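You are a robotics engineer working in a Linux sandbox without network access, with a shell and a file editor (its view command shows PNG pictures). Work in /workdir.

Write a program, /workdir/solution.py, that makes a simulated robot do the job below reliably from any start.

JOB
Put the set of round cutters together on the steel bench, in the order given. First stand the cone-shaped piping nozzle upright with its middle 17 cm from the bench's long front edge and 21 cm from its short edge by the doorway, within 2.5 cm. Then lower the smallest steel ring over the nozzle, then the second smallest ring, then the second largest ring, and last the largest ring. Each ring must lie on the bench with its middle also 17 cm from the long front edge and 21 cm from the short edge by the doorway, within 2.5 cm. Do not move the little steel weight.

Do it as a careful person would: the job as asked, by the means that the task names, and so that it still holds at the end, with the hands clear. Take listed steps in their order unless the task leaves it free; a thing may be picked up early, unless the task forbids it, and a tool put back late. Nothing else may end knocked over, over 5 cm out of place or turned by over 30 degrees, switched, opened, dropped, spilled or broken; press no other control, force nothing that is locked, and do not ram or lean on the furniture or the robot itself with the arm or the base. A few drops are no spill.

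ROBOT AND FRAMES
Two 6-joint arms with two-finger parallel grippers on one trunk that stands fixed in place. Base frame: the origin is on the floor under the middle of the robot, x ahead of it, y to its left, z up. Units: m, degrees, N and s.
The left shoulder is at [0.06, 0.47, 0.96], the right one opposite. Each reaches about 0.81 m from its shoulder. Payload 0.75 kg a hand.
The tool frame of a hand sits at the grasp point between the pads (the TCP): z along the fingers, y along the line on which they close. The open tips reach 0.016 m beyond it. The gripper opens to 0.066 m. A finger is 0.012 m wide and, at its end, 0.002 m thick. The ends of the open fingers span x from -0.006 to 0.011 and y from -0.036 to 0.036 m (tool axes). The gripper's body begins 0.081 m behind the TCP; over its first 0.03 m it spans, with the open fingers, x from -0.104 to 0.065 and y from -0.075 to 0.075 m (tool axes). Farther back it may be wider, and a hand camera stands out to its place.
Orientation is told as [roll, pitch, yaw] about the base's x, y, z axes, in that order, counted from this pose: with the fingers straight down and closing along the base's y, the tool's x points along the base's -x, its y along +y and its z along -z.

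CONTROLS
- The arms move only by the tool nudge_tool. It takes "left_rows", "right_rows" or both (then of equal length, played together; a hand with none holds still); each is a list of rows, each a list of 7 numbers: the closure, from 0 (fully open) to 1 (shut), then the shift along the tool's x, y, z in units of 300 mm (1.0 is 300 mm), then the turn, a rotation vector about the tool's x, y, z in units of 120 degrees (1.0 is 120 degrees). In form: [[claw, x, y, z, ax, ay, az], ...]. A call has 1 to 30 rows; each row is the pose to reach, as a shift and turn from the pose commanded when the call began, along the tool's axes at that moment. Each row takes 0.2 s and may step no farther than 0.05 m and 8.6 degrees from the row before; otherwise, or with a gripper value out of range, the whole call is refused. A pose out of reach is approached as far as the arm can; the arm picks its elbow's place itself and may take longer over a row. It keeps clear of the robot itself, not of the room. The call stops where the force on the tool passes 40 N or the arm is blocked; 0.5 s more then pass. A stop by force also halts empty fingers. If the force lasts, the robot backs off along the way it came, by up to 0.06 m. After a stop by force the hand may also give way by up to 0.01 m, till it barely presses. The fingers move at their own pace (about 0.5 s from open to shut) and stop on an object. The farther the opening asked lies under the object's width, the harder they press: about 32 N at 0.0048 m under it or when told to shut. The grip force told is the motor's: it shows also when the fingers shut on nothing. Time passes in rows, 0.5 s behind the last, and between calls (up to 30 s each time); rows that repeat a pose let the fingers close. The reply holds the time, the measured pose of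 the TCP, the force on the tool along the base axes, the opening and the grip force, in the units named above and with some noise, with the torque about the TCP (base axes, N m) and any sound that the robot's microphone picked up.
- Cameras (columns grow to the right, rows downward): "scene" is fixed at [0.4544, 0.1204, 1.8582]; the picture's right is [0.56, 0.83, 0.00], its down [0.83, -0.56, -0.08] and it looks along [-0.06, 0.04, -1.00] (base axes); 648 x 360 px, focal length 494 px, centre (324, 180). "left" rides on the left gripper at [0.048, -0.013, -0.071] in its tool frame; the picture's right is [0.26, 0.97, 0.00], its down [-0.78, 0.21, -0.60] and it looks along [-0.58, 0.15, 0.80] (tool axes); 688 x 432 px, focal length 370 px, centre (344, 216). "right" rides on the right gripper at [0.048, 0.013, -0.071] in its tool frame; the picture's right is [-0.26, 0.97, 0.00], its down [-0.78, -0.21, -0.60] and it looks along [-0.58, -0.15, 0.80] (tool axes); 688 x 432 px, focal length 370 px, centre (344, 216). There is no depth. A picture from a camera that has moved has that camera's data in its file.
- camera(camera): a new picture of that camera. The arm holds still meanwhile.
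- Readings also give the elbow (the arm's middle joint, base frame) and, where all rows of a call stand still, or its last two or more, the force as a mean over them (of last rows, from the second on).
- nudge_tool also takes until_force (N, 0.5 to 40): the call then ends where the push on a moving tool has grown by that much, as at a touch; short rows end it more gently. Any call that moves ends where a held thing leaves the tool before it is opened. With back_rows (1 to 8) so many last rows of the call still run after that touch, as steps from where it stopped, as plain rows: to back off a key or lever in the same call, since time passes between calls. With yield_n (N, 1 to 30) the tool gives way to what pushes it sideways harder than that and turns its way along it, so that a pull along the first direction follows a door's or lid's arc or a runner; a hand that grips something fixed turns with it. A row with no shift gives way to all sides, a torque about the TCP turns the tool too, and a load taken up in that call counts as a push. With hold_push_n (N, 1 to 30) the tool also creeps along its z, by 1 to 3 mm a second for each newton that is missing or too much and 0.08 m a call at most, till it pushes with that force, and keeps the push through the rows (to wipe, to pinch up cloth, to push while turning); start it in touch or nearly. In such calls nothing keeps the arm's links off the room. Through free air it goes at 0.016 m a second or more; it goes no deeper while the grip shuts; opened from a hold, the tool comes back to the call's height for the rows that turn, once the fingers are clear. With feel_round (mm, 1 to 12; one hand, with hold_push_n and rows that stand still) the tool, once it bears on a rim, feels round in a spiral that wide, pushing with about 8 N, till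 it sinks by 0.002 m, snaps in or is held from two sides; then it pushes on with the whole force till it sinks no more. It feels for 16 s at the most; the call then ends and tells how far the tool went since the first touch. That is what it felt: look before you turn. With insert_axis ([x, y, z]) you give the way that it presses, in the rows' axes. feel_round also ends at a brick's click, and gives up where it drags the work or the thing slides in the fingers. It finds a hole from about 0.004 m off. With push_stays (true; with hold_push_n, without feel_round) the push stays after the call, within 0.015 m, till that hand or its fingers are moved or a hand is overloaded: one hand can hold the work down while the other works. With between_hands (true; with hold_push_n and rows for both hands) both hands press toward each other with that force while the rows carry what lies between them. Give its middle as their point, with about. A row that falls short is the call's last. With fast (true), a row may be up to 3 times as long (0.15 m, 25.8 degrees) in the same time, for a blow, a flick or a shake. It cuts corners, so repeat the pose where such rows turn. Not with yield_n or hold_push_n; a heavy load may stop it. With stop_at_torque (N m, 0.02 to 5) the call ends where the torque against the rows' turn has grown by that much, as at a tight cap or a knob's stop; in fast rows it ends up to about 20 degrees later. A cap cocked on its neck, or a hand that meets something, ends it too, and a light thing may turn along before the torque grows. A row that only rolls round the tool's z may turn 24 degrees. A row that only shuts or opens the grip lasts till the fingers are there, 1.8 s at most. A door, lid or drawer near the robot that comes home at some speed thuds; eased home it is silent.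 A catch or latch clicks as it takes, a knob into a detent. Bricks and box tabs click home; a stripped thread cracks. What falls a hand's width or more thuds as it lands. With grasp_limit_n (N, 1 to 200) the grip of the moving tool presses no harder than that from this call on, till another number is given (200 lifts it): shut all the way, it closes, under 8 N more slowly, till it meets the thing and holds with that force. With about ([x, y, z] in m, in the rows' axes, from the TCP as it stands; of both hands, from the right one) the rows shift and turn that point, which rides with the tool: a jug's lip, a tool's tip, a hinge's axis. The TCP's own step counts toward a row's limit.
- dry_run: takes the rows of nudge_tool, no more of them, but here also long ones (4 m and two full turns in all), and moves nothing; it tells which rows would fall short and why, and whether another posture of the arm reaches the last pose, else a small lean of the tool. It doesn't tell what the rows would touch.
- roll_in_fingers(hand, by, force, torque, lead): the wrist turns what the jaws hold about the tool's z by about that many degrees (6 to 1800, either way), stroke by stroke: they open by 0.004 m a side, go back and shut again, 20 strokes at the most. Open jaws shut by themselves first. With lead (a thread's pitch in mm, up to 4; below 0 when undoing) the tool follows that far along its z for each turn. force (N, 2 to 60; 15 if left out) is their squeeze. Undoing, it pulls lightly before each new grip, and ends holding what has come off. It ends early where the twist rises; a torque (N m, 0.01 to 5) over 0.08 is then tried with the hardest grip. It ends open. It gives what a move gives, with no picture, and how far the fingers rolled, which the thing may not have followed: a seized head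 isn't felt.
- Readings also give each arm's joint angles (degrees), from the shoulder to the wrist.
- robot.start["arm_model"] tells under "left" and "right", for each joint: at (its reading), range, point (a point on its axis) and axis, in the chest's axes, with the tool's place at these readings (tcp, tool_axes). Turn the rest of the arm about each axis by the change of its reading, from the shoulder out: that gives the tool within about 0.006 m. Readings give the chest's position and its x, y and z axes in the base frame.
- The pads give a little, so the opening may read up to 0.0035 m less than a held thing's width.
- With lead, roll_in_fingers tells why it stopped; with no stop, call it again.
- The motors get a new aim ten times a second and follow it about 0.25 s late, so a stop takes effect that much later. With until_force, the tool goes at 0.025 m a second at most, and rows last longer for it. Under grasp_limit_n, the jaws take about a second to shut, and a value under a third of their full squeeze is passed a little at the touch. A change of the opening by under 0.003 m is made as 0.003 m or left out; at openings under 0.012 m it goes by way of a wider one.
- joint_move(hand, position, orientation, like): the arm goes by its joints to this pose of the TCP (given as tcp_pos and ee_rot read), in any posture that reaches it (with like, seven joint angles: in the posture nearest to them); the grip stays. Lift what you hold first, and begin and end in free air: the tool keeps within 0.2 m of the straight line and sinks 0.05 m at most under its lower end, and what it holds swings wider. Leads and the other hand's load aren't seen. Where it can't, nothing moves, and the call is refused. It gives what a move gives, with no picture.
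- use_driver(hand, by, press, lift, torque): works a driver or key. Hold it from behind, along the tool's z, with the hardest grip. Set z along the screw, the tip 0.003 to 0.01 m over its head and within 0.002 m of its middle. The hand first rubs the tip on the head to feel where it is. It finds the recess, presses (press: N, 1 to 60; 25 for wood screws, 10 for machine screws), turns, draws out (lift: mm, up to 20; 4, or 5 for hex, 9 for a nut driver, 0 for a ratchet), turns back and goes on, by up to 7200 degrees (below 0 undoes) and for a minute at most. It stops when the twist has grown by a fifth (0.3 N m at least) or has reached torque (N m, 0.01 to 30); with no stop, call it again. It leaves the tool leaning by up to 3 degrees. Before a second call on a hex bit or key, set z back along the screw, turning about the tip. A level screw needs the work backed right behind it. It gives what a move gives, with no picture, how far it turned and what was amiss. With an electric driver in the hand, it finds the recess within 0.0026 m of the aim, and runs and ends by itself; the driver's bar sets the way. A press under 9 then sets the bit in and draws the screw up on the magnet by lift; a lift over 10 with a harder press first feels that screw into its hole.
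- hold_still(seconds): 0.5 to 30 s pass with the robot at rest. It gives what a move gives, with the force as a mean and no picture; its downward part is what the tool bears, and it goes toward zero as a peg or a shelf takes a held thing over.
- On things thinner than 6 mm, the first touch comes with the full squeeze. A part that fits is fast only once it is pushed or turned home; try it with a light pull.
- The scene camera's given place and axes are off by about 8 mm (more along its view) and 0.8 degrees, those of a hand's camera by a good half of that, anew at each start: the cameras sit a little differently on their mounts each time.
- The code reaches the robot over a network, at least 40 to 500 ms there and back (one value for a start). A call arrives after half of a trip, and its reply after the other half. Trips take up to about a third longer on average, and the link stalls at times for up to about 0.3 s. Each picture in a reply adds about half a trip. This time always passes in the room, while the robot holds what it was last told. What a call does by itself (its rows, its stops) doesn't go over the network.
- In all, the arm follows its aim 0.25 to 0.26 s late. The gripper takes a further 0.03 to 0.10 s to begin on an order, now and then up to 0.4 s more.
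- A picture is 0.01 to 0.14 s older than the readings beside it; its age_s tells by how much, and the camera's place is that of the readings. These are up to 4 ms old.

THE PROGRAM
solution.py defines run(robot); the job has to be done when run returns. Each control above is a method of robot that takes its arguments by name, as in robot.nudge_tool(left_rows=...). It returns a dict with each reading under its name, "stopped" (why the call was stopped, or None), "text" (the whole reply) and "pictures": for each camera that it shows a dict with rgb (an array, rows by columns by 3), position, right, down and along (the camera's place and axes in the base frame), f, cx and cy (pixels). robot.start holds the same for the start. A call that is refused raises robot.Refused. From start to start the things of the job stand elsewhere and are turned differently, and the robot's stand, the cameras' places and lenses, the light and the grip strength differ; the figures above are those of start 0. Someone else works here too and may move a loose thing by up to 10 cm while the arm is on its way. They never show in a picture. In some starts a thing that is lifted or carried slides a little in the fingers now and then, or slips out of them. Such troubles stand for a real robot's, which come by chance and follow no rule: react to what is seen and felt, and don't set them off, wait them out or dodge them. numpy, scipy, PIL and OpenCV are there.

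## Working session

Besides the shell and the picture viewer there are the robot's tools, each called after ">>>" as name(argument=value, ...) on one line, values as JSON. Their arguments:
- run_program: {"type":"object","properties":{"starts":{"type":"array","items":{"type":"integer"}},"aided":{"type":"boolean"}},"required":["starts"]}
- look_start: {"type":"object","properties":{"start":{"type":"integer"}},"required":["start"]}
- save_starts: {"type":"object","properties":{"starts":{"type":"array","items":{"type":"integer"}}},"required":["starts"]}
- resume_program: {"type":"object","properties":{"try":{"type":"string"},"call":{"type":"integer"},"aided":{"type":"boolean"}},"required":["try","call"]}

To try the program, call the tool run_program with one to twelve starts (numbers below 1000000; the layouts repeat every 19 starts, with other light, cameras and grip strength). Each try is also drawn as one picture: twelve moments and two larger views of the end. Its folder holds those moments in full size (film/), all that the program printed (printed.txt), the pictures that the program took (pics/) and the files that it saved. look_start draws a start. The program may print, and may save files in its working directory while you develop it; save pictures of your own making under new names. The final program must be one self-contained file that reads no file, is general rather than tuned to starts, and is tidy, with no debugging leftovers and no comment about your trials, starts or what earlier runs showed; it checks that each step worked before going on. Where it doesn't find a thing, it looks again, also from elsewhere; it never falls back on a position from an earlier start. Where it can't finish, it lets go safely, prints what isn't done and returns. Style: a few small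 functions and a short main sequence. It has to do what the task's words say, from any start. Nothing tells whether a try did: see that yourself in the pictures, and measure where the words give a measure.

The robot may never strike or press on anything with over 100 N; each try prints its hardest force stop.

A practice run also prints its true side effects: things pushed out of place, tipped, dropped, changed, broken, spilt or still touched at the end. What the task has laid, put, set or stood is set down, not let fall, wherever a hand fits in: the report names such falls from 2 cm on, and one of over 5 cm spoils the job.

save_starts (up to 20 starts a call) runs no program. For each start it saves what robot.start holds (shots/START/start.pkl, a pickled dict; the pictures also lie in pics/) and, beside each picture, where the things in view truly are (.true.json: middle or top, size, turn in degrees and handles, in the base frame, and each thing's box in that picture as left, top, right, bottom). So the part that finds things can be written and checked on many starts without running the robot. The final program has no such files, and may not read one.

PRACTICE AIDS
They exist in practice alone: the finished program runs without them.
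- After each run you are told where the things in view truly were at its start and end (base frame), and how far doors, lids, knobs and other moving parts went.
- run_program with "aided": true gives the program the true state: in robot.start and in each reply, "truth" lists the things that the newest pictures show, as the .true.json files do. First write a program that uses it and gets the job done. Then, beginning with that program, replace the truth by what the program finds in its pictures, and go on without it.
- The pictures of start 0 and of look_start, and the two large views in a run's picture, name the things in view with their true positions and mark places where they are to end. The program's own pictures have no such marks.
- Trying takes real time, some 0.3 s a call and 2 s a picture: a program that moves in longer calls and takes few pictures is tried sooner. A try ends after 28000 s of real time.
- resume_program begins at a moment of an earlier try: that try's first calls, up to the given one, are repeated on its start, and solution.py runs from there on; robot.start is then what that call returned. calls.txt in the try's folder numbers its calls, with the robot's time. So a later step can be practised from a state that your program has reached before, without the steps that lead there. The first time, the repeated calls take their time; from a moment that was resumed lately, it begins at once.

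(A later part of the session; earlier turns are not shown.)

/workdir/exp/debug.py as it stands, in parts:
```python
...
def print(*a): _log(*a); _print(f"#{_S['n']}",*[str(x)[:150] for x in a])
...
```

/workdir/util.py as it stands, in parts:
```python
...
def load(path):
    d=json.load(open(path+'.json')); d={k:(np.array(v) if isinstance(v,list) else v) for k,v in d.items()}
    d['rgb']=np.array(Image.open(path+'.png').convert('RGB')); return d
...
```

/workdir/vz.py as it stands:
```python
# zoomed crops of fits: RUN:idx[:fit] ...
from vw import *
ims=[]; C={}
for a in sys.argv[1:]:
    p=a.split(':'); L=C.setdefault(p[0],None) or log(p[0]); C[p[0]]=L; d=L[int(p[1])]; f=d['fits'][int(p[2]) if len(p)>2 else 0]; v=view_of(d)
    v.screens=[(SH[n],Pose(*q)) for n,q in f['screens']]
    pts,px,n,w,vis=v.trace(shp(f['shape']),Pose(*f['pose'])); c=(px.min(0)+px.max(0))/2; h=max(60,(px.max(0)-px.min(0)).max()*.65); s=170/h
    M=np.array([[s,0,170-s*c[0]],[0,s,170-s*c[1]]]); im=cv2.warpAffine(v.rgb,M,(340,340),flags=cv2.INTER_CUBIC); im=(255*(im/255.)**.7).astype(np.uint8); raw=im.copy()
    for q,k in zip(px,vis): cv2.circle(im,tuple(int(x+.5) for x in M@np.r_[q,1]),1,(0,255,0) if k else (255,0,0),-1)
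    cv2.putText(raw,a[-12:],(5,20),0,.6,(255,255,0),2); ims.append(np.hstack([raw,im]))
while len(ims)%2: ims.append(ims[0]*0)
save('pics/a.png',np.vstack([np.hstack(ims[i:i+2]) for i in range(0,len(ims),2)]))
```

```bash
cd /workdir && export OMP_NUM_THREADS=1; python vz.py 019_start2:63 019_start2:67 019_start9:68 019_start9:69 019_start9:72 019_start9:24
```

```text
(no output)
```

View /workdir/pics/a.png

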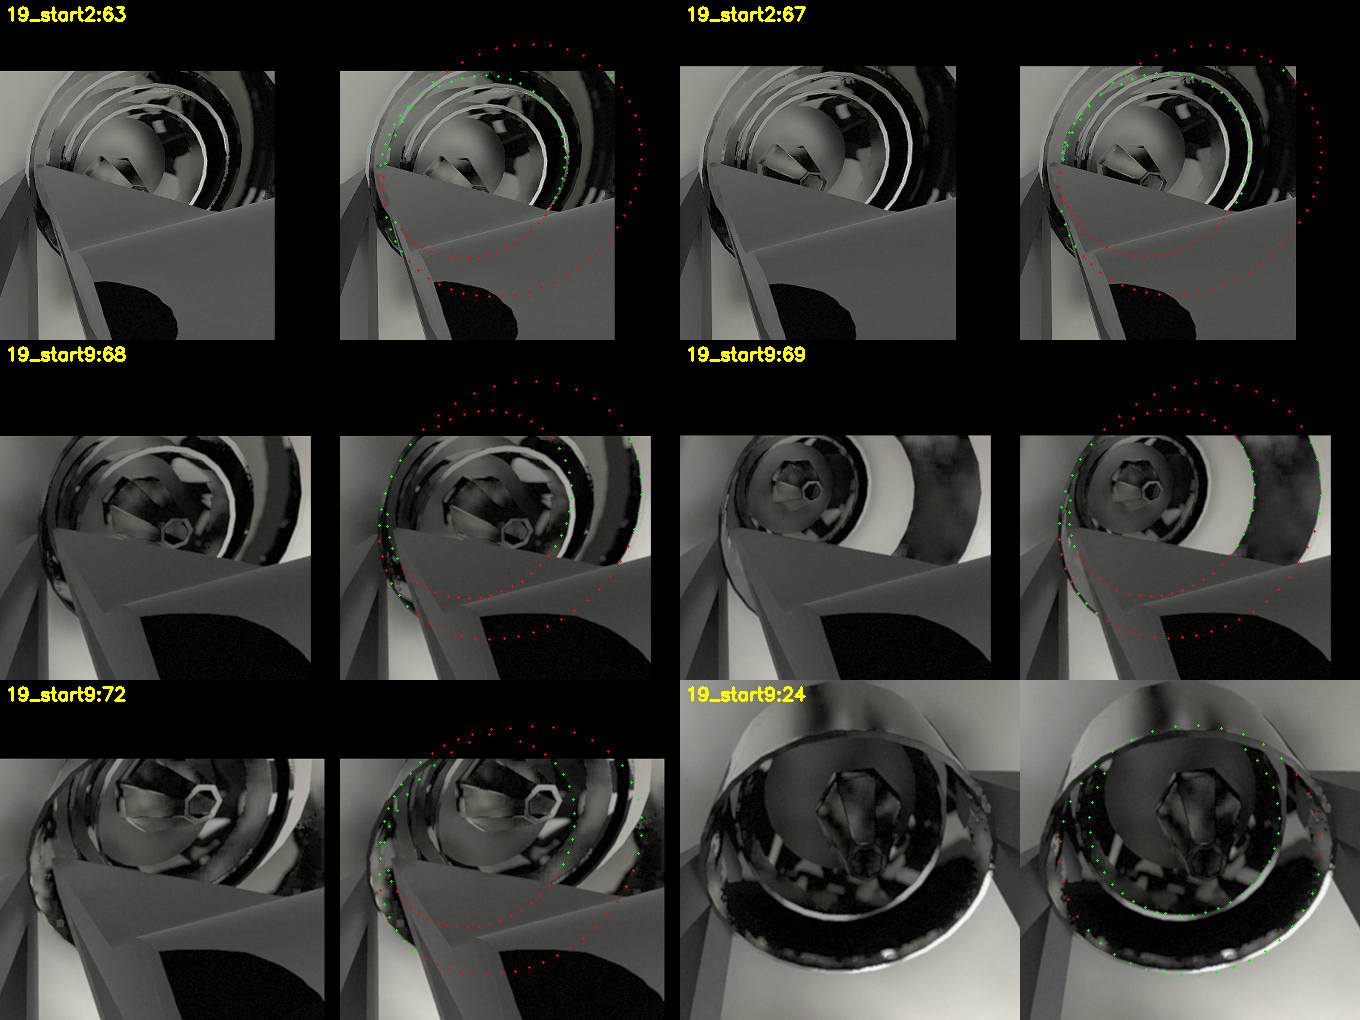

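```bash
cd /workdir && sed -n '783,916p' runs/019_start9/log.txt | cut -c1-170 | grep -v "seek$" | head -70; echo ......; sed -n '/^Trouble: the 74 mm ring is not seen in the hand/,$p' runs/019_start9/log.txt | cut -c1-170| grep -v "seek$" | head -60
```

```text
Trouble: the 64 mm ring is not seen in the hand
 #446 r park z190 err [-3.8 -2.4  0.8] 1.2 F [9 1 7] o65.9
   joint_move right None [5.8, -33.3, 0.0, 114.6, 0.2, 99.3, 0.1]
SURVEY goal [ 410.9 -238.7] nest off [  5.1 -15.3] {'74': [244, -182]} [[648, -184]] t 2790 call 448
PLAN 64 mm  r +0/-1 s12.6 ASIDE
    [ 419.6 -255.   900. ] [ 326. -124.] offset [ 0.9 10.9 -2.1] twist [-1.6 -1.   0. ]
 #449 r inspect z103 err [-0.9  2.2  0.1] 0.2 F [ 3 -1  8] o65.9
   pic88 64 mm ring sup 0.75 share 1.00 d [  4.3   2.2 -11.1] [ 6.  -7.6 -0. ] lean 10 inspect
 #452 r take z66 err [ 0.8  1.1 -0.7] 0.3 F [4 1 7] o27.9
 #453 r take z51 err [ 1.1  0.3 -1.2] 0.3 F [3 0 7] o27.9
   pic89 64 mm ring sup 0.61 share 0.53 d [8.  7.3 4. ] [-1.   0.3 -0. ] lean 1 take
 #455 r take z25 err [ 1.4 -0.1 22.4] 2.9 F [-18  -3  27] o27.7
 #456 r take z25 err [ 1.7 -0.3 22.8] 3.0 F [-22  -1  25] o27.9
 #457 r take z25 err [ 2.6 -0.4 22.8] 3.1 F [-16  -1  27] o27.9
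 #458 r take z25 err [ 2.8 -0.  22.8] 3.2 F [-7 -3 34] o27.5
 #460 r let_go z97 err [-2.4  0.9 -2. ] 0.4 F [ -2   0 -10] o27.9
Trouble: something is in the way of the right hand
 #462 r park z190 err [-6.1  3.5  2.1] 1.0 F [8 1 6] o65.9
SURVEY goal [ 410.9 -238.7] nest off [  5.1 -13.3] {'74': [244, -182]} [[648, -184]] t 2930 call 463
PLAN 64 mm  r +0/1 s12.9 ASIDE
    [ 408.2 -265.3  900. ] [ 506. -304.] offset [ 0.9 10.9 -2.1] twist [-2.7  8.7  0. ]
 #464 r inspect z103 err [ 0.4  1.3 -2.9] 0.2 F [3 1 7] o65.9
   pic90 64 mm ring sup 0.67 share 1.00 d [ 15.2  10.3 -18.6] [ 0.6 -3.6  0. ] lean 4 inspect
PLAN 64 mm  r -10/1 s13.1 ASIDE lean 22>0
    [ 426.7 -251.3  872. ] [ 506. -304.] offset [ 0.9 10.9 -2.1] twist [-2.7  8.7  0. ]
 #466 r inspect z94 err [1.4 0.2 0.1] 0.4 F [ 3 -2  8] o65.9
   pic91 64 mm ring sup 0.72 share 1.00 d [ 13.5  12.8 -12.2] [ 2.5 -7.1 -1. ] lean 30 inspect
PLAN 64 mm  r -5/1 s20.3 ASIDE lean 30>0
    [ 440.3 -238.4  859.8] [ 506. -304.] offset [ 0.9 10.9 -2.1] twist [-2.7  8.7  0. ]
 #468 r inspect z91 err [-0.6 -0.9  1. ] 0.4 F [1 0 7] o65.9
   pic92 64 mm ring sup 0.74 share 1.00 d [ 16.8 -22.8 -11.4] [-2.6 -4.4 -2.6] lean 32 inspect
Trouble: the 64 mm ring is not where it seemed to be
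 #470 r park z190 err [-2.9 -0.4  2.9] 0.8 F [ 3  1 -6] o65.9
SURVEY goal [ 410.9 -238.7] nest off [  5.1 -13.3] {'74': [244, -182]} [[648, -184]] t 3150 call 471
PLAN 64 mm  r +10/-1 s1.5 ASIDE
    [ 449.6 -264.4  900. ] [ 506. -304.] offset [ 0.9 10.9 -2.1] twist [-2.7  8.7  0. ]
 #472 r inspect z96 err [ 0.9 -1.6  1.1] 0.2 F [ 3 -1  6] o65.9
   pic93 64 mm ring sup 0.65 share 0.81 d [-42.4   5.5   0.1] [-5.3  5.2  0. ] lean 7 inspect
PLAN 64 mm  r +0/1 s10.8 ASIDE
    [ 416.1 -249.7  902.4] [ 386. -124.] offset [ 0.9 10.9 -2.1] twist [0.1 1.8 0. ]
 #474 r inspect z103 err [ 0.8 -1.7 -0.2] 0.3 F [0 0 4] o65.9
   pic94 64 mm ring sup 0.71 share 1.00 d [ 11.2   4.6 -25.6] [ 1.5 -0.2 -0. ] lean 2 inspect
PLAN 64 mm  r -10/1 s13.3 ASIDE lean 35>0
    [ 428.1 -239.7  892.7] [ 326. -124.] offset [ 0.9 10.9 -2.1] twist [0.1 1.8 0. ]
 #476 r inspect z83 err [-1.   0.8  3.2] 0.3 F [ 2 -1  8] o65.9
   pic95 64 mm ring sup 0.58 share 1.00 d [ 31.6  30.5 -21.8] [-2.9  4.2  0.5] lean 30 inspect
Trouble: the 64 mm ring is not where it seemed to be
 #478 r park z190 err [-4.2  0.2  1. ] 0.8 F [ 0  2 -8] o65.9
SURVEY goal [ 410.9 -238.7] nest off [  5.1 -13.3] {'74': [242, -182]} [[648, -184]] t 3418 call 479
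PLAN 64 mm  r +0/1 s12.9 ASIDE
    [ 425.4 -249.8  900. ] [ 506. -304.] offset [ 0.9 10.9 -2.1] twist [-0.3 -4.8  0. ]
 #480 r inspect z103 err [-0.3  0.2  1.7] 0.2 F [4 0 7] o65.9
   pic96 64 mm ring sup 0.68 share 1.00 d [-0.2  1.9 -1.5] [ 3.  -1.1 -0. ] lean 3 inspect
 #482 r park z190 err [0.6 1.9 0.8] 1.1 F [8 1 6] o65.9
SURVEY goal [ 410.9 -238.7] nest off [  7.1 -17.3] {'74': [244, -182]} [[648, -184]] t 3498 call 483
PLAN 74 mm  r -10/-1 s0.1
......
Trouble: the 74 mm ring is not seen in the hand
 #592 r park z190 err [-3.2 -0.9  3.3] 1.3 F [9 1 7] o65.9
   joint_move right None [5.8, -33.5, 0.0, 114.4, 0.2, 99.2, -0.4]
SURVEY goal [ 410.9 -238.7] nest off [  5.1 -31.3] {} [[648, -184]] t 4332 call 594
PLAN 74 mm  r +0/1 s12.6 ASIDE
    [ 401.5 -275.1  900. ] [ 356. -154.] offset [-0.7 10.6 -1.2] twist [-1.7 -1.5  0. ]
 #595 r inspect z104 err [ 1.8 -0.3 -2.3] 0.2 F [ 4 -1  8] o65.9
   pic121 74 mm ring sup 0.67 share 1.00 d [24.4 12.6 -1.6] [-0.1 -4.6 -0. ] lean 5 inspect
 #597 r park z190 err [ 1.7 -3.2  2.5] 1.1 F [10  1  7] o65.9
SURVEY goal [ 410.9 -238.7] nest off [  1.1 -33.3] {} [[648, -184]] t 4457 call 598
 #599 r read_nest z104 err [2.1 6.6 1.1] 0.9 F [ 4 -1  7] o65.9
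   pic122 Nest74 sup 0.67 share 1.00 d [ 2.5  7.8 -0.1] [-0.  -1.2 -0. ] lean 1 read_nest
   pic122 Nest64 sup 0.63 share 0.96 d [-7.4 -8.6 -0.2] [-0.  0. -0.] lean 1 read_nest
   pic122 Nest54 sup 0.82 share 0.68 d [ 0.4 -4.5 -0.3] [-0.  0. -0.] lean 1 read_nest
   pic122 Nest44 sup 0.69 share 0.80 d [2.5 0.4 0.3] [ 0. -0.  0.] lean 1 read_nest
   pic122 nozzle sup 0.59 share 1.00 d [4.9 3.6 0. ] [  0.5   0.  -24.4] lean 1 read_nest
 #601 r park z190 err [-1.6 -1.4  1.4] 1.1 F [10  2  6] o65.9
SURVEY goal [ 410.9 -238.7] nest off [ -0.9 -31.3] {} [[648, -184]] t 4510 call 602
 #603 r read_nest z104 err [ 1.3  0.9 -1.9] 0.1 F [ 2 -1  7] o65.9
   pic123 Nest74 sup 0.66 share 0.92 d [-12.3  -7.1   2.6] [ 0.9 -1.2  0. ] lean 2 read_nest
   pic123 Nest64 sup 0.63 share 0.89 d [ 6.3 -4.6  0. ] [-0.  0. -0.] lean 2 read_nest
   pic123 Nest54 sup 0.81 share 0.78 d [ 2.2 -3.9  0.3] [-0. -0. -0.] lean 2 read_nest
   pic123 Nest44 sup 0.69 share 0.86 d [ 1.1  0.4 -0.3] [0. 0. 0.] lean 2 read_nest
   pic123 nozzle sup 0.62 share 1.00 d [4.4 3.8 0.1] [  0.5   0.4 -22.4] lean 2 read_nest
 #605 r park z190 err [-2.9 -0.8  4.2] 1.1 F [9 1 7] o65.9
SURVEY goal [ 410.9 -238.7] nest off [ -0.9 -31.3] {} [[648, -184]] t 4554 call 606
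 #607 r read_nest z106 err [-0.2  1.2 -2.5] 0.2 F [ 3 -1  7] o65.9
   pic124 Nest74 sup 0.68 share 1.00 d [16.7  4.  -1.9] [-0.9 -1.4  0. ] lean 2 read_nest
   pic124 Nest64 sup 0.63 share 0.87 d [-3.6 -6.7 -0.3] [ 0. -0.  0.] lean 2 read_nest
   pic124 Nest54 sup 0.81 share 0.87 d [-4.4 -6.2  0.1] [ 0. -0.  0.] lean 2 read_nest
   pic124 Nest44 sup 0.68 share 0.75 d [ 1.  -0.2  0.2] [0. 0. 0.] lean 2 read_nest
   pic124 nozzle sup 0.60 share 1.00 d [4.6 3.6 0. ] [  0.7  -0.4 -28.4] lean 2 read_nest
 #609 r park z190 err [-0.8  0.6  2.5] 0.9 F [9 2 6] o65.9
SURVEY goal [ 410.9 -238.7] nest off [ -0.9 -31.3] {} [[648, -184]] t 4596 call 610
 #611 r read_nest z104 err [ 1.5  1.2 -2.4] 0.2 F [ 3 -1  7] o65.9
   pic125 Nest74 sup 0.65 share 1.00 d [ 0.6  1.3 -6. ] [-0.4 -0.2  0. ] lean 0 read_nest
   pic125 Nest64 sup 0.67 share 0.96 d [ -7.3 -10.3  -0.8] [-0. -0.  0.] lean 0 read_nest
   pic125 Nest54 sup 0.83 share 0.70 d [-0.5 -0.7  0.1] [ 0. -0.  0.] lean 0 read_nest
   pic125 Nest44 sup 0.64 share 0.82 d [1.8 0.1 0. ] [ 0.  0. -0.] lean 0 read_nest
   pic125 nozzle sup 0.62 share 1.00 d [6.  2.8 0.1] [  0.1  -0.2 -26.2] lean 0 read_nest
 #613 r park z190 err [0.4 3.1 4.2] 1.0 F [9 2 8] o65.9
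SURVEY goal [ 410.9 -238.7] nest off [ -0.9 -31.3] {} [[648, -184]] t 4644 call 614
 #615 r read_nest z98 err [3.2 1.2 2.6] 0.3 F [3 0 7] o65.9
   pic126 Nest74 sup 0.63 share 1.00 d [ 1.7  0.2 -2.3] [-0.5 -0.1  0. ] lean 0 read_nest
   pic126 Nest64 sup 0.68 share 0.97 d [-8.  -9.5 -0.4] [-0. -0. -0.] lean 0 read_nest
   pic126 Nest54 sup 0.80 share 0.67 d [-2.6 -0.9  0. ] [ 0. -0.  0.] lean 0 read_nest
   pic126 Nest44 sup 0.63 share 0.82 d [3.1 0.  0.2] [ 0.  0. -0.] lean 0 read_nest
   pic126 nozzle sup 0.65 share 1.00 d [6.6 2.8 0.2] [  0.1  -0.2 -26.3] lean 0 read_nest
 #617 r park z190 err [-1.6 -2.7  1.9] 1.1 F [10  2  7] o65.9
SURVEY goal [ 410.9 -238.7] nest off [ -0.9 -31.3] {} [[648, -184]] t 4688 call 618
 #619 r read_nest z96 err [-0.4  7.5 -0.4] 0.9 F [-1 -1  4] o65.9
   pic127 Nest74 sup 0.77 share 1.00 d [ -3.8 -10.6 -13.8] [-0.5  0.9 -0. ] lean 1 read_nest
 #621 r read_nest z136 err [1.7 3.6 0.5] 0.3 F [16 -1  3] o65.9
   pic128 Nest74 sup 0.72 share 1.00 d [-19.9  -7.8   3.3] [ 0.2 -2.4  0. ] lean 2 read_nest
   pic128 Nest64 sup 0.71 share 0.93 d [ 8.  -6.9 -0.5] [0. 0. 0.] lean 2 read_nest
   pic128 Nest54 sup 0.81 share 0.78 d [-0.4  0.  -0. ] [0. 0. 0.] lean 2 read_nest
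   pic128 Nest44 sup 0.68 share 0.85 d [ 1.4 -0.2  0.1] [-0.  0. -0.] lean 2 read_nest
   pic128 nozzle sup 0.62 share 1.00 d [6.2 4.3 0. ] [ 0.4  0.  -9.6] lean 2 read_nest
 #623 r park z190 err [-2.2  0.7  0.6] 0.8 F [9 3 6] o65.9
SURVEY goal [ 410.9 -238.7] nest off [ -0.9 -31.3] {} [[648, -186]] t 4743 call 624
```

```bash
cd /workdir && export OMP_NUM_THREADS=1; python - <<'EOF'
import pickle
L=pickle.load(open('runs/019_start9/data.pkl','rb'))
for i in (86,87,88,89,90,93,96,120,121,122,128):
    print(i,[(round(max(o['size'][:2])*1000),o['centre'],o['tilt'],o['foot_top_z']) for o in L[i]['truth'] if o['name']=='pastry ring' and max(o['size'][:2])>.05])
EOF
python vw.py 019_start9 88r 90r 121r 128r
```

```text
86 [(54, [0.414, -0.245, 0.915], 0, [0.9, 0.93]), (64, [0.423, -0.24, 0.972], 4, [0.954, 0.99]), (74, [0.231, -0.17, 0.915], 0, [0.9, 0.93])]
87 [(54, [0.413, -0.246, 0.915], 0, [0.9, 0.93]), (64, [0.414, -0.245, 0.915], 0, [0.9, 0.93]), (74, [0.231, -0.17, 0.915], 0, [0.9, 0.93])]
88 [(54, [0.413, -0.246, 0.915], 0, [0.9, 0.93]), (64, [0.414, -0.245, 0.915], 0, [0.9, 0.93]), (74, [0.231, -0.17, 0.915], 0, [0.9, 0.93])]
89 [(54, [0.413, -0.246, 0.915], 0, [0.9, 0.93]), (64, [0.414, -0.245, 0.915], 0, [0.9, 0.93]), (74, [0.231, -0.17, 0.915], 0, [0.9, 0.93])]
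90 [(54, [0.421, -0.238, 0.915], 0, [0.9, 0.93]), (64, [0.42, -0.239, 0.915], 0, [0.9, 0.93]), (74, [0.231, -0.17, 0.915], 0, [0.9, 0.93])]
93 [(54, [0.421, -0.238, 0.915], 0, [0.9, 0.93]), (64, [0.42, -0.239, 0.915], 0, [0.9, 0.93]), (74, [0.231, -0.17, 0.915], 0, [0.9, 0.93])]
96 [(54, [0.421, -0.238, 0.915], 0, [0.9, 0.93]), (64, [0.42, -0.239, 0.915], 0, [0.9, 0.93]), (74, [0.231, -0.17, 0.915], 0, [0.9, 0.93])]
120 [(54, [0.413, -0.263, 0.915], 0, [0.9, 0.93]), (64, [0.413, -0.264, 0.915], 0, [0.9, 0.93]), (74, [0.405, -0.259, 0.934], 28, [0.897, 0.971])]
121 [(54, [0.413, -0.263, 0.915], 0, [0.9, 0.93]), (64, [0.413, -0.264, 0.915], 0, [0.9, 0.93]), (74, [0.405, -0.259, 0.934], 28, [0.897, 0.971])]
122 [(54, [0.413, -0.263, 0.915], 0, [0.9, 0.93]), (64, [0.413, -0.264, 0.915], 0, [0.9, 0.93]), (74, [0.405, -0.259, 0.934], 28, [0.897, 0.971])]
128 [(54, [0.413, -0.263, 0.915], 0, [0.9, 0.93]), (64, [0.413, -0.264, 0.915], 0, [0.9, 0.93]), (74, [0.405, -0.259, 0.934], 28, [0.897, 0.971])]
```

View /workdir/pics/a.png

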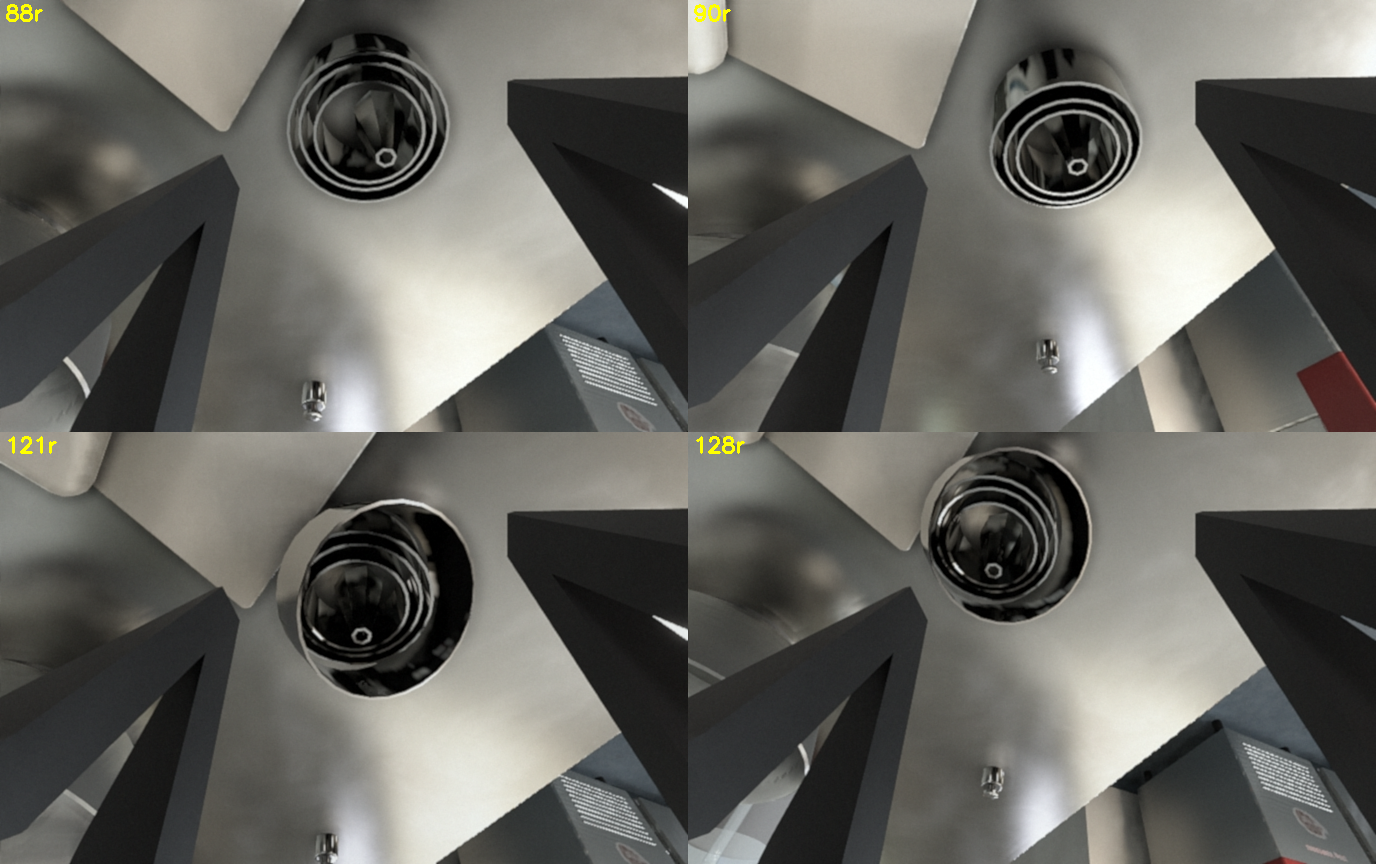

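```bash
cd /workdir && cat mk.sh && wc -l src/*.py exp/*.py && cat src/a_head.py src/b_vision.py
```

```text
#!/bin/sh
cd /workdir
if [ "$1" = final ]; then cat src/[a-g]_*.py > solution.py; else cat src/[a-g]_*.py exp/debug.py $1 > solution.py; fi
python -m py_compile solution.py && python -c "import runpy; runpy.run_path('solution.py')" && echo built
  103 src/a_head.py
  267 src/b_vision.py
  181 src/c_arm.py
  198 src/d_scene.py
  116 src/e_plan.py
  354 src/f_job.py
   68 exp/debug.py
   42 exp/grasp.py
   30 exp/hyst.py
    9 exp/park.py
   24 exp/stress.py
 1392 total
"""Stand the piping nozzle at its place on the steel bench and nest the four rings over it."""
import contextlib
import itertools

import cv2
import numpy as np
from scipy import ndimage
from scipy.linalg import block_diag
from scipy.optimize import linear_sum_assignment
from scipy.spatial.transform import Rotation

BENCH_Z = 0.90
FROM_FRONT, FROM_SIDE, TOLERANCE = 0.17, 0.21, 0.025
CELL = 0.002
PATIENCE = 8  # rounds without progress before the job is given up
LEVEL = 12  # degrees of lean up to which a thing seems to stand level
UP = np.array([0.0, 0.0, 1.0])
TOOL_DOWN = np.diag([-1.0, 1.0, -1.0])


class Trouble(Exception):
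    """A step did not go as it should."""


class Stopped(Trouble):
    """The robot ended a move by itself."""


def turn(vector):
    return cv2.Rodrigues(np.array(vector, float))[0]


def turn_between(start, end):
    return Rotation.from_matrix(end @ start.T).as_rotvec()


def yawed(degrees):
    return turn((0, 0, np.radians(degrees)))


def pitched(degrees):
    return turn((0, np.radians(degrees), 0))


def lean(axes):
    """Degrees by which these axes are off upright."""
    return np.degrees(np.arctan2(np.hypot(*axes[:2, 2]), axes[2, 2]))


def righting(axes):
    """The least turn that stands these axes upright."""
    return np.cross(axes[:, 2], UP) / np.sinc(lean(axes) / 180)


def bearing(vector):
    return np.degrees(np.arctan2(vector[1], vector[0]))


def box(xs, ys, zs):
    """The corners of a box that is given in mm."""
    return np.array([[x, y, z] for x in xs for y in ys for z in zs]) / 1000


def unit(vectors):
    return vectors / (np.linalg.norm(vectors, axis=-1, keepdims=True) + 1e-12)


def apart(a, b):
    """Level distance between two places."""
    return float(np.linalg.norm(a[:2] - b[:2]))


def off_path(place, start, end):
    """Level distance of a place from the straight way between two others."""
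    way = (end - start)[:2]
    return apart(place, start + (end - start) * np.clip((place - start)[:2] @ way / (way @ way + 1e-9), 0, 1))


class Pose:
    """A place and three axes (the matrix's columns)."""

    def __init__(self, place, axes=None):
        self.place = np.array(place, float)
        self.axes = np.eye(3) if axes is None else axes

    def __matmul__(self, other):
        return Pose(self.carry(other.place), self.axes @ other.axes)

    def inverse(self):
        return Pose(-self.axes.T @ self.place, self.axes.T)

    def carry(self, points):
        return self.place + np.asarray(points) @ self.axes.T

    def local(self, points):
        return (points - self.place) @ self.axes

    def moved(self, shift, spin=(0, 0, 0)):
        return Pose(self.place + shift, turn(spin) @ self.axes)

    def gap_to(self, other):
        return np.r_[other.place - self.place, turn_between(self.axes, other.axes)]


# ---------------------------------------------------------------- shapes

class Shape:
    """A round thing, given as (radius, height) from its foot up, in mm, and the degrees it may lean by after a fall."""

    def __init__(self, name, profile, wall=0.0, facets=0, leanings=()):
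        self.name, self.wall, self.facets, self.leanings = name, wall / 1000, facets, leanings
        self.radii, self.levels = np.array(profile, float).T / 1000
        self.radius, self.height = self.radii.max(), self.levels[-1]

    def outside(self, points):
        """How far points lie outside the flank."""
        flank = np.interp(points[..., 2], self.levels, self.radii)
        return np.hypot(points[..., 0], points[..., 1]) - flank

    def skin(self, pose):
        """Points on the thing as it lies at a pose."""
        angles = np.linspace(0, 2 * np.pi, 24, endpoint=False)
        loop = np.c_[np.cos(angles), np.sin(angles), 0 * angles]
        return pose.carry(np.vstack([loop * np.interp(z, self.levels, self.radii) + UP * z
                                     for z in (0, 0.7 * self.height, self.height)]))

    def middle(self, pose):
        return pose.carry(UP * self.height / 2)

    def resting(self, place, leaning, heading):
        """The pose in which it touches the bench with its middle over a place, its top leaning toward a heading."""
        pose = Pose(np.zeros(3), yawed(heading) @ pitched(leaning) @ yawed(180))
        return pose.moved(place - np.r_[self.middle(pose)[:2], self.skin(pose)[:, 2].min()])

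    def hides(self, points, eye):
        """Which points the wall hides from the eye."""
        rays = eye - points
        first, last = np.sort(([[0], [self.height]] - points[:, 2]) / (rays[:, 2] + 1e-12), axis=0).clip(0, 1)
        nearest = np.clip(-(points * rays)[:, :2].sum(1) / (rays[:, :2] ** 2).sum(1), first, last)
        gaps = self.outside(points + np.array([first, nearest, last])[..., None] * rays)
        return (gaps.min(0) < 0.001) & (np.maximum(gaps[0], gaps[2]) > -0.0025) & (last - first > 0.007)

    def outline(self, eye, hollow=True):
        """Points on the edges seen from the eye, their directions and half widths."""
        sides = self.facets or 48
        angles = np.arange(sides + 1) * 2 * np.pi / sides
        outward = np.c_[np.cos(angles), np.sin(angles), 0 * angles]
        loops = [outward * r + UP * z for r, z in zip(self.radii, self.levels)]
        facing = [(np.cross(np.diff(low, axis=0), (high - low)[1:]) * (eye - low[1:])).sum(1) > 0
                  for low, high in zip(loops, loops[1:])]

        def rim(loop, drawn=np.s_[:], half_width=0.0):
            return segments(loop[:-1][drawn], loop[1:][drawn], eye, min(0.004, loop[0, 0] / 4.5), half_width)

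        parts = [rim(loop, below != above) for loop, below, above in zip(loops[1:], facing, facing[1:])]
        for end, beyond in ((0, eye[2] < 0), (-1, eye[2] > self.height)):
            if beyond:
                parts.append(rim(loops[end] - outward * self.wall / 2, half_width=self.wall / 2))
                continue
            inside = rim(loops[end] - outward * self.wall, ~facing[end] & (hollow and self.wall > 0))
            exits = inside[:, :3] + (eye - inside[:, :3]) * self.height / (abs(eye[2] - self.levels[end]) + 1e-9)
            parts += [rim(loops[end], facing[end]), inside[self.outside(exits) < -self.wall - 0.001]]
        for low, high, faces in zip(loops, loops[1:], facing):
            drawn = faces | np.roll(faces, 1) if self.facets else faces != np.roll(faces, 1)
            parts.append(segments(low[:-1][drawn], high[:-1][drawn], eye, 0.0035))
        return np.vstack(parts)


def segments(starts, ends, eye, spacing, half_width=0.0):
    """Rows of (point, direction, half width) along straight edges, evenly spaced as the eye sees them."""
    lengths = np.linalg.norm(np.cross(ends - starts, unit(eye - starts)), axis=1)
    marks = np.arange(spacing / 2, lengths.sum(), spacing)
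    edge, shares = np.divmod(np.interp(marks, np.r_[0, lengths.cumsum()], np.arange(len(lengths) + 1)), 1)
    starts, ways = starts[edge.astype(int)], (ends - starts)[edge.astype(int)]
    return np.c_[starts + shares[:, None] * ways, unit(ways), np.full(len(marks), half_width)]


class Nest:
    """Shapes that stand round each other, each at its pose in the nest's axes; only the smallest ring shows its inner foot."""

    def __init__(self, parts):
        self.parts = parts

    def outline(self, eye):
        rows = []
        for shape, at in self.parts:
            edges = shape.outline(at.local(eye), hollow=shape is RINGS[0])
            edges[:, :3], edges[:, 3:6] = at.carry(edges[:, :3]), edges[:, 3:6] @ at.axes.T
            for other, there in self.parts:
                if other is not shape:
                    edges = edges[~other.hides(there.local(edges[:, :3]), there.local(eye))]
            rows.append(edges)
        return np.vstack(rows)


class Fingers:
    """The outline of both fingers in the tool's axes."""
    TIP, HEEL, PALM, BACK_TIP, BACK = np.array(
        [[8.7, 0, 16], [-0.9, 0, 16], [-13.7, 3.4, -20], [8.7, 2.7, 16], [16.25, 17.7, -20]]) / 1000
    BLADE = np.vstack([TIP, HEEL, BACK_TIP, box([-24], (7, 27), [-48]), box([20.4], (6, 26), [-40])])
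    KNUCKLE = np.vstack([box([x], (6, 28), [z]) for x, z in ((-24, -48), (18, -35), (24, -39), (30, -47), (33, -58))])
    BOXES = [box((-3, 10), (0, 6), (8, 16)), box((-7, 12), (0, 11), (-3, 8)), box((-14, 16), (0, 18), (-20, -3)),
             box((-24, 24), (3, 27), (-40, -20)), box((-24, 32), (7, 27), (-72, -40))]

    def __init__(self, opening):
        self.opening = opening

    def both(self, points):
        return [(points + [0, self.opening / 2, 0]) * [1, side, 1] for side in (1, -1)]

    def bodies(self):
        """Convex bodies that cover the fingers."""
        return self.both(self.BLADE) + self.both(self.KNUCKLE)

    def outline(self, eye):
        parts = []
        for tip, heel, palm, back_tip, back in self.both(
                np.array([self.TIP, self.HEEL, self.PALM, self.BACK_TIP, self.BACK])):
            parts += [segments(tip[None], heel[None], eye, 0.0013),
                      segments(np.array([heel, back_tip]), np.array([palm, back]), eye, 0.002)]
        return np.vstack(parts)


NOZZLE = Shape('nozzle', [(12, 0), (12, 5), (4.2, 42)], wall=1.2, facets=7, leanings=[101])
RINGS = [Shape(f'{size} mm ring', [(size / 2 - 0.2, 0), (size / 2 - 0.2, 30)], wall=1.2, leanings=[25, 90])
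         for size in (44, 54, 64, 74)]
WEIGHT = Shape('weight', [(10, 0), (10, 17), (7, 27)])
BOWL = Shape('bowl', [(45, 0), (78, 38), (85, 76)], wall=2.0)
ORDER = [NOZZLE] + RINGS


# ---------------------------------------------------------------- seeing

class View:
    """A picture with its camera, its edges and what hides parts of it."""
    BINS = 12

    def __init__(self, picture, correction=Pose(np.zeros(3))):
        axes = np.array([picture[key] for key in ('right', 'down', 'along')], float).T
        self.camera = correction @ Pose(picture['position'], Rotation.from_matrix(axes).as_matrix())
        self.focal, self.centre = picture['f'], np.array([picture['cx'], picture['cy']]) - 0.5
        self.rgb = picture['rgb']
        grey = np.sqrt(picture['rgb'].astype(np.float32).mean(2) + 4)
        detail = cv2.GaussianBlur(grey, (0, 0), 0.7) - cv2.GaussianBlur(grey, (0, 0), 3)
        slope = np.dstack([cv2.Sobel(detail, -1, 1, 0), cv2.Sobel(detail, -1, 0, 1)])
        self.slope = slope / (5 * np.percentile(np.linalg.norm(slope, axis=2), 30) + 0.1)
        self.clear = np.ones(grey.shape, np.uint8)
        self.screens, self.spread = [], {}

    def pixels(self, points):
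        seen = self.camera.local(points)
        return self.centre + self.focal * seen[..., :2] / np.maximum(seen[..., 2:], 1e-3)

    def block(self, points, margin):
        """Leave out the part of the picture that a convex body covers."""
        hull = cv2.convexHull(np.clip(self.pixels(points), -5000, 5000).astype(np.int32))
        cv2.fillConvexPoly(self.clear, hull, 0)
        cv2.polylines(self.clear, [hull], True, 0, 2 * margin)

    def sample(self, image, pixels):
        return cv2.remap(image, pixels.astype(np.float32), None, cv2.INTER_LINEAR)

    def edges_near(self, reach):
        """Per edge direction, how strong an edge lies within so many pixels."""
        if reach not in self.spread:
            power = (self.slope ** 2).sum(2)
            maps = []
            for angle in np.arange(self.BINS) * np.pi / self.BINS:
                along = (self.slope @ np.float32([np.cos(angle), np.sin(angle)])) ** 2 / (power + 1e-6)
                strength = cv2.GaussianBlur(along ** 4 * power / (power + 1), (0, 0), 1.0)
                disc = cv2.getStructuringElement(cv2.MORPH_ELLIPSE, (2 * reach + 1,) * 2)
                maps.append(np.where(self.clear, cv2.GaussianBlur(cv2.dilate(strength, disc), (0, 0), 0.3 + reach / 2), 0.3))
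            self.spread[reach] = np.pad(np.float32(maps), ((0, 0), (1, 1), (1, 1)), constant_values=0.3)
        return self.spread[reach]

    def trace(self, shape, pose):
        """A shape's edges at a pose: points, pixels, normals, half widths, and which are in sight."""
        edges = shape.outline(pose.local(self.camera.place))
        points, ways = pose.carry(edges[:, :3]), edges[:, 3:6] @ pose.axes.T
        pixels = self.pixels(points)
        normals = unit(self.pixels(points + 1e-4 * ways) - pixels)[:, ::-1] * [1, -1]
        across = np.cross(ways, pose.axes[:, 2]) * edges[:, 6:]
        widths = np.abs(((self.pixels(points + across) - pixels) * normals).sum(1))
        widths = np.where(edges[:, 6] > 0, np.hypot(widths, 1.0), 0)
        visible = self.sample(self.clear, pixels[None])[0] > 0
        visible &= (np.abs(pixels - self.centre) < self.centre - 3).all(1)
        for other, at in self.screens:
            visible &= ~other.hides(at.local(points), at.local(self.camera.place))
        return points, pixels, normals, widths, visible

    def nearest_edges(self, pixels, normals, widths, reach):
        """For each point, the offset along its normal to the best edge, and that edge's worth."""
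        steps = np.arange(-reach, reach + 0.01, 0.25)
        strength = worth = 0
        for side in (-1, 1):
            spots = pixels[:, None] + (steps + side * widths[:, None])[..., None] * normals[:, None]
            slope = self.sample(self.slope, spots)
            along = (slope * normals[:, None]).sum(2) ** 2
            power = (slope ** 2).sum(2) + 1e-9
            strength = strength + (along / power) ** 2 * along ** 0.25
            worth = worth + (along / power) ** 2 * along / (along + 1) / 2
        best = (strength * (1 - 0.35 * (steps / reach) ** 2)).argmax(1)
        return steps[best], worth[np.arange(len(best)), best]


class Sighting:
    """Where a shape was found, the share of it in sight, and how well edges bear it out."""

    def __init__(self, pose, share=0.0, support=0.0, strain=0.0):
        self.pose, self.share, self.support = pose, share, support
        self.score = (support - 0.3) * np.sqrt(share) - 0.004 * strain


def refine(view, shape, pose, guess, spread, reaches):
    """Pull a shape's outline onto the picture's edges, held to a guess within its spread."""
    firmness = np.linalg.inv(spread @ spread.T)
    for reach in reaches:
        points, pixels, normals, widths, visible = view.trace(shape, pose)
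        if visible.sum() < 12:
            return Sighting(pose)
        offsets, worth = view.nearest_edges(pixels, normals, widths, reach)
        moves = [np.tile(axis, (len(points), 1)) for axis in np.eye(3)]
        moves += [np.cross(axis, points - pose.place) for axis in np.eye(3)]
        rates = np.array([((view.pixels(points + 1e-5 * move) - pixels) * normals).sum(1) / 1e-5 for move in moves]).T
        step = np.zeros(6)
        for _ in range(4):
            weights = visible * worth / (1 + ((offsets - rates @ step) / (0.3 * reach)) ** 2) / (0.5 + 0.2 * reach) ** 2
            step = np.linalg.solve(rates.T @ (rates * weights[:, None]) + firmness,
                                   rates.T @ (weights * offsets) + firmness @ pose.gap_to(guess))
        pose = pose.moved(step[:3], step[3:])
    support = (worth * np.exp(-(offsets - rates @ step) ** 2 / 2))[visible].mean()
    return Sighting(pose, visible.mean(), support, pose.gap_to(guess) @ firmness @ pose.gap_to(guess))


def rough_scores(view, shape, guess, changes, reach):
    """How well edges fit the shape for each change (shift, turn) of the guess."""
    points, _, normals, _, visible = view.trace(shape, guess)
    for other, at in view.screens:
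        keep = ~other.hides(at.local(points), at.local(view.camera.place))
        points, normals = points[keep], normals[keep]
    every = len(points) // 70 + 1
    arms, normals = points[::every] - guess.place, normals[::every]
    if not len(arms):
        return np.zeros(len(changes))
    bins = np.round(np.arctan2(normals[:, 1], normals[:, 0]) / np.pi * view.BINS).astype(int) % view.BINS
    maps = view.edges_near(reach)
    pixels = view.pixels(guess.place + changes[:, None, :3] + arms @ Rotation.from_rotvec(-changes[:, 3:]).as_matrix())
    columns, rows = np.clip(pixels + 1.5, 0, [maps.shape[2] - 1, maps.shape[1] - 1]).astype(int).transpose(2, 0, 1)
    return maps[bins, rows, columns].mean(1)


def find(view, shape, guess, doubt, tries=8):
    """The best sighting of a shape near a guess; doubt is in m level and upward, and in degrees of lean and spin."""
    level, upward, leaning, spin = doubt
    spread = block_diag(np.diag([level, level, upward]), guess.axes * np.radians([leaning, leaning, spin]))
    scale = np.linalg.norm(guess.place - view.camera.place) / view.focal
    chance = np.random.default_rng(0)
    draws = 1.2 * chance.normal(size=(int(np.clip(8 * (level / scale) ** 2, 1500, 30000)), 6))
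    for reach, keep in ((4, 150), (4, 60), (2, 40)):
        scores = rough_scores(view, shape, guess, draws @ spread.T, reach) - 0.002 * (draws ** 2).sum(1)
        best = draws[np.argsort(-scores)[:keep]]
        jitter = reach * np.array([scale, scale, 1.5 * scale, 0.007, 0.007, 0.05]) / np.linalg.norm(spread, axis=0)
        draws = np.vstack([best, np.repeat(best, 20, 0) + chance.normal(size=(20 * keep, 6)) * np.minimum(jitter, 0.5)])
    starts = [np.zeros(6)]
    for change in best @ spread.T:
        if len(starts) < tries and all(np.linalg.norm((change - other)[:3]) > 6 * scale for other in starts):
            starts.append(change)
    sightings = [refine(view, shape, guess.moved(start[:3], start[3:]), guess, spread, (6, 4, 3, 2, 2)) for start in starts]
    best = max(sightings, key=lambda sighting: sighting.score)
    return refine(view, shape, best.pose, guess, spread, (3, 2, 2, 1.5, 1.5))
```

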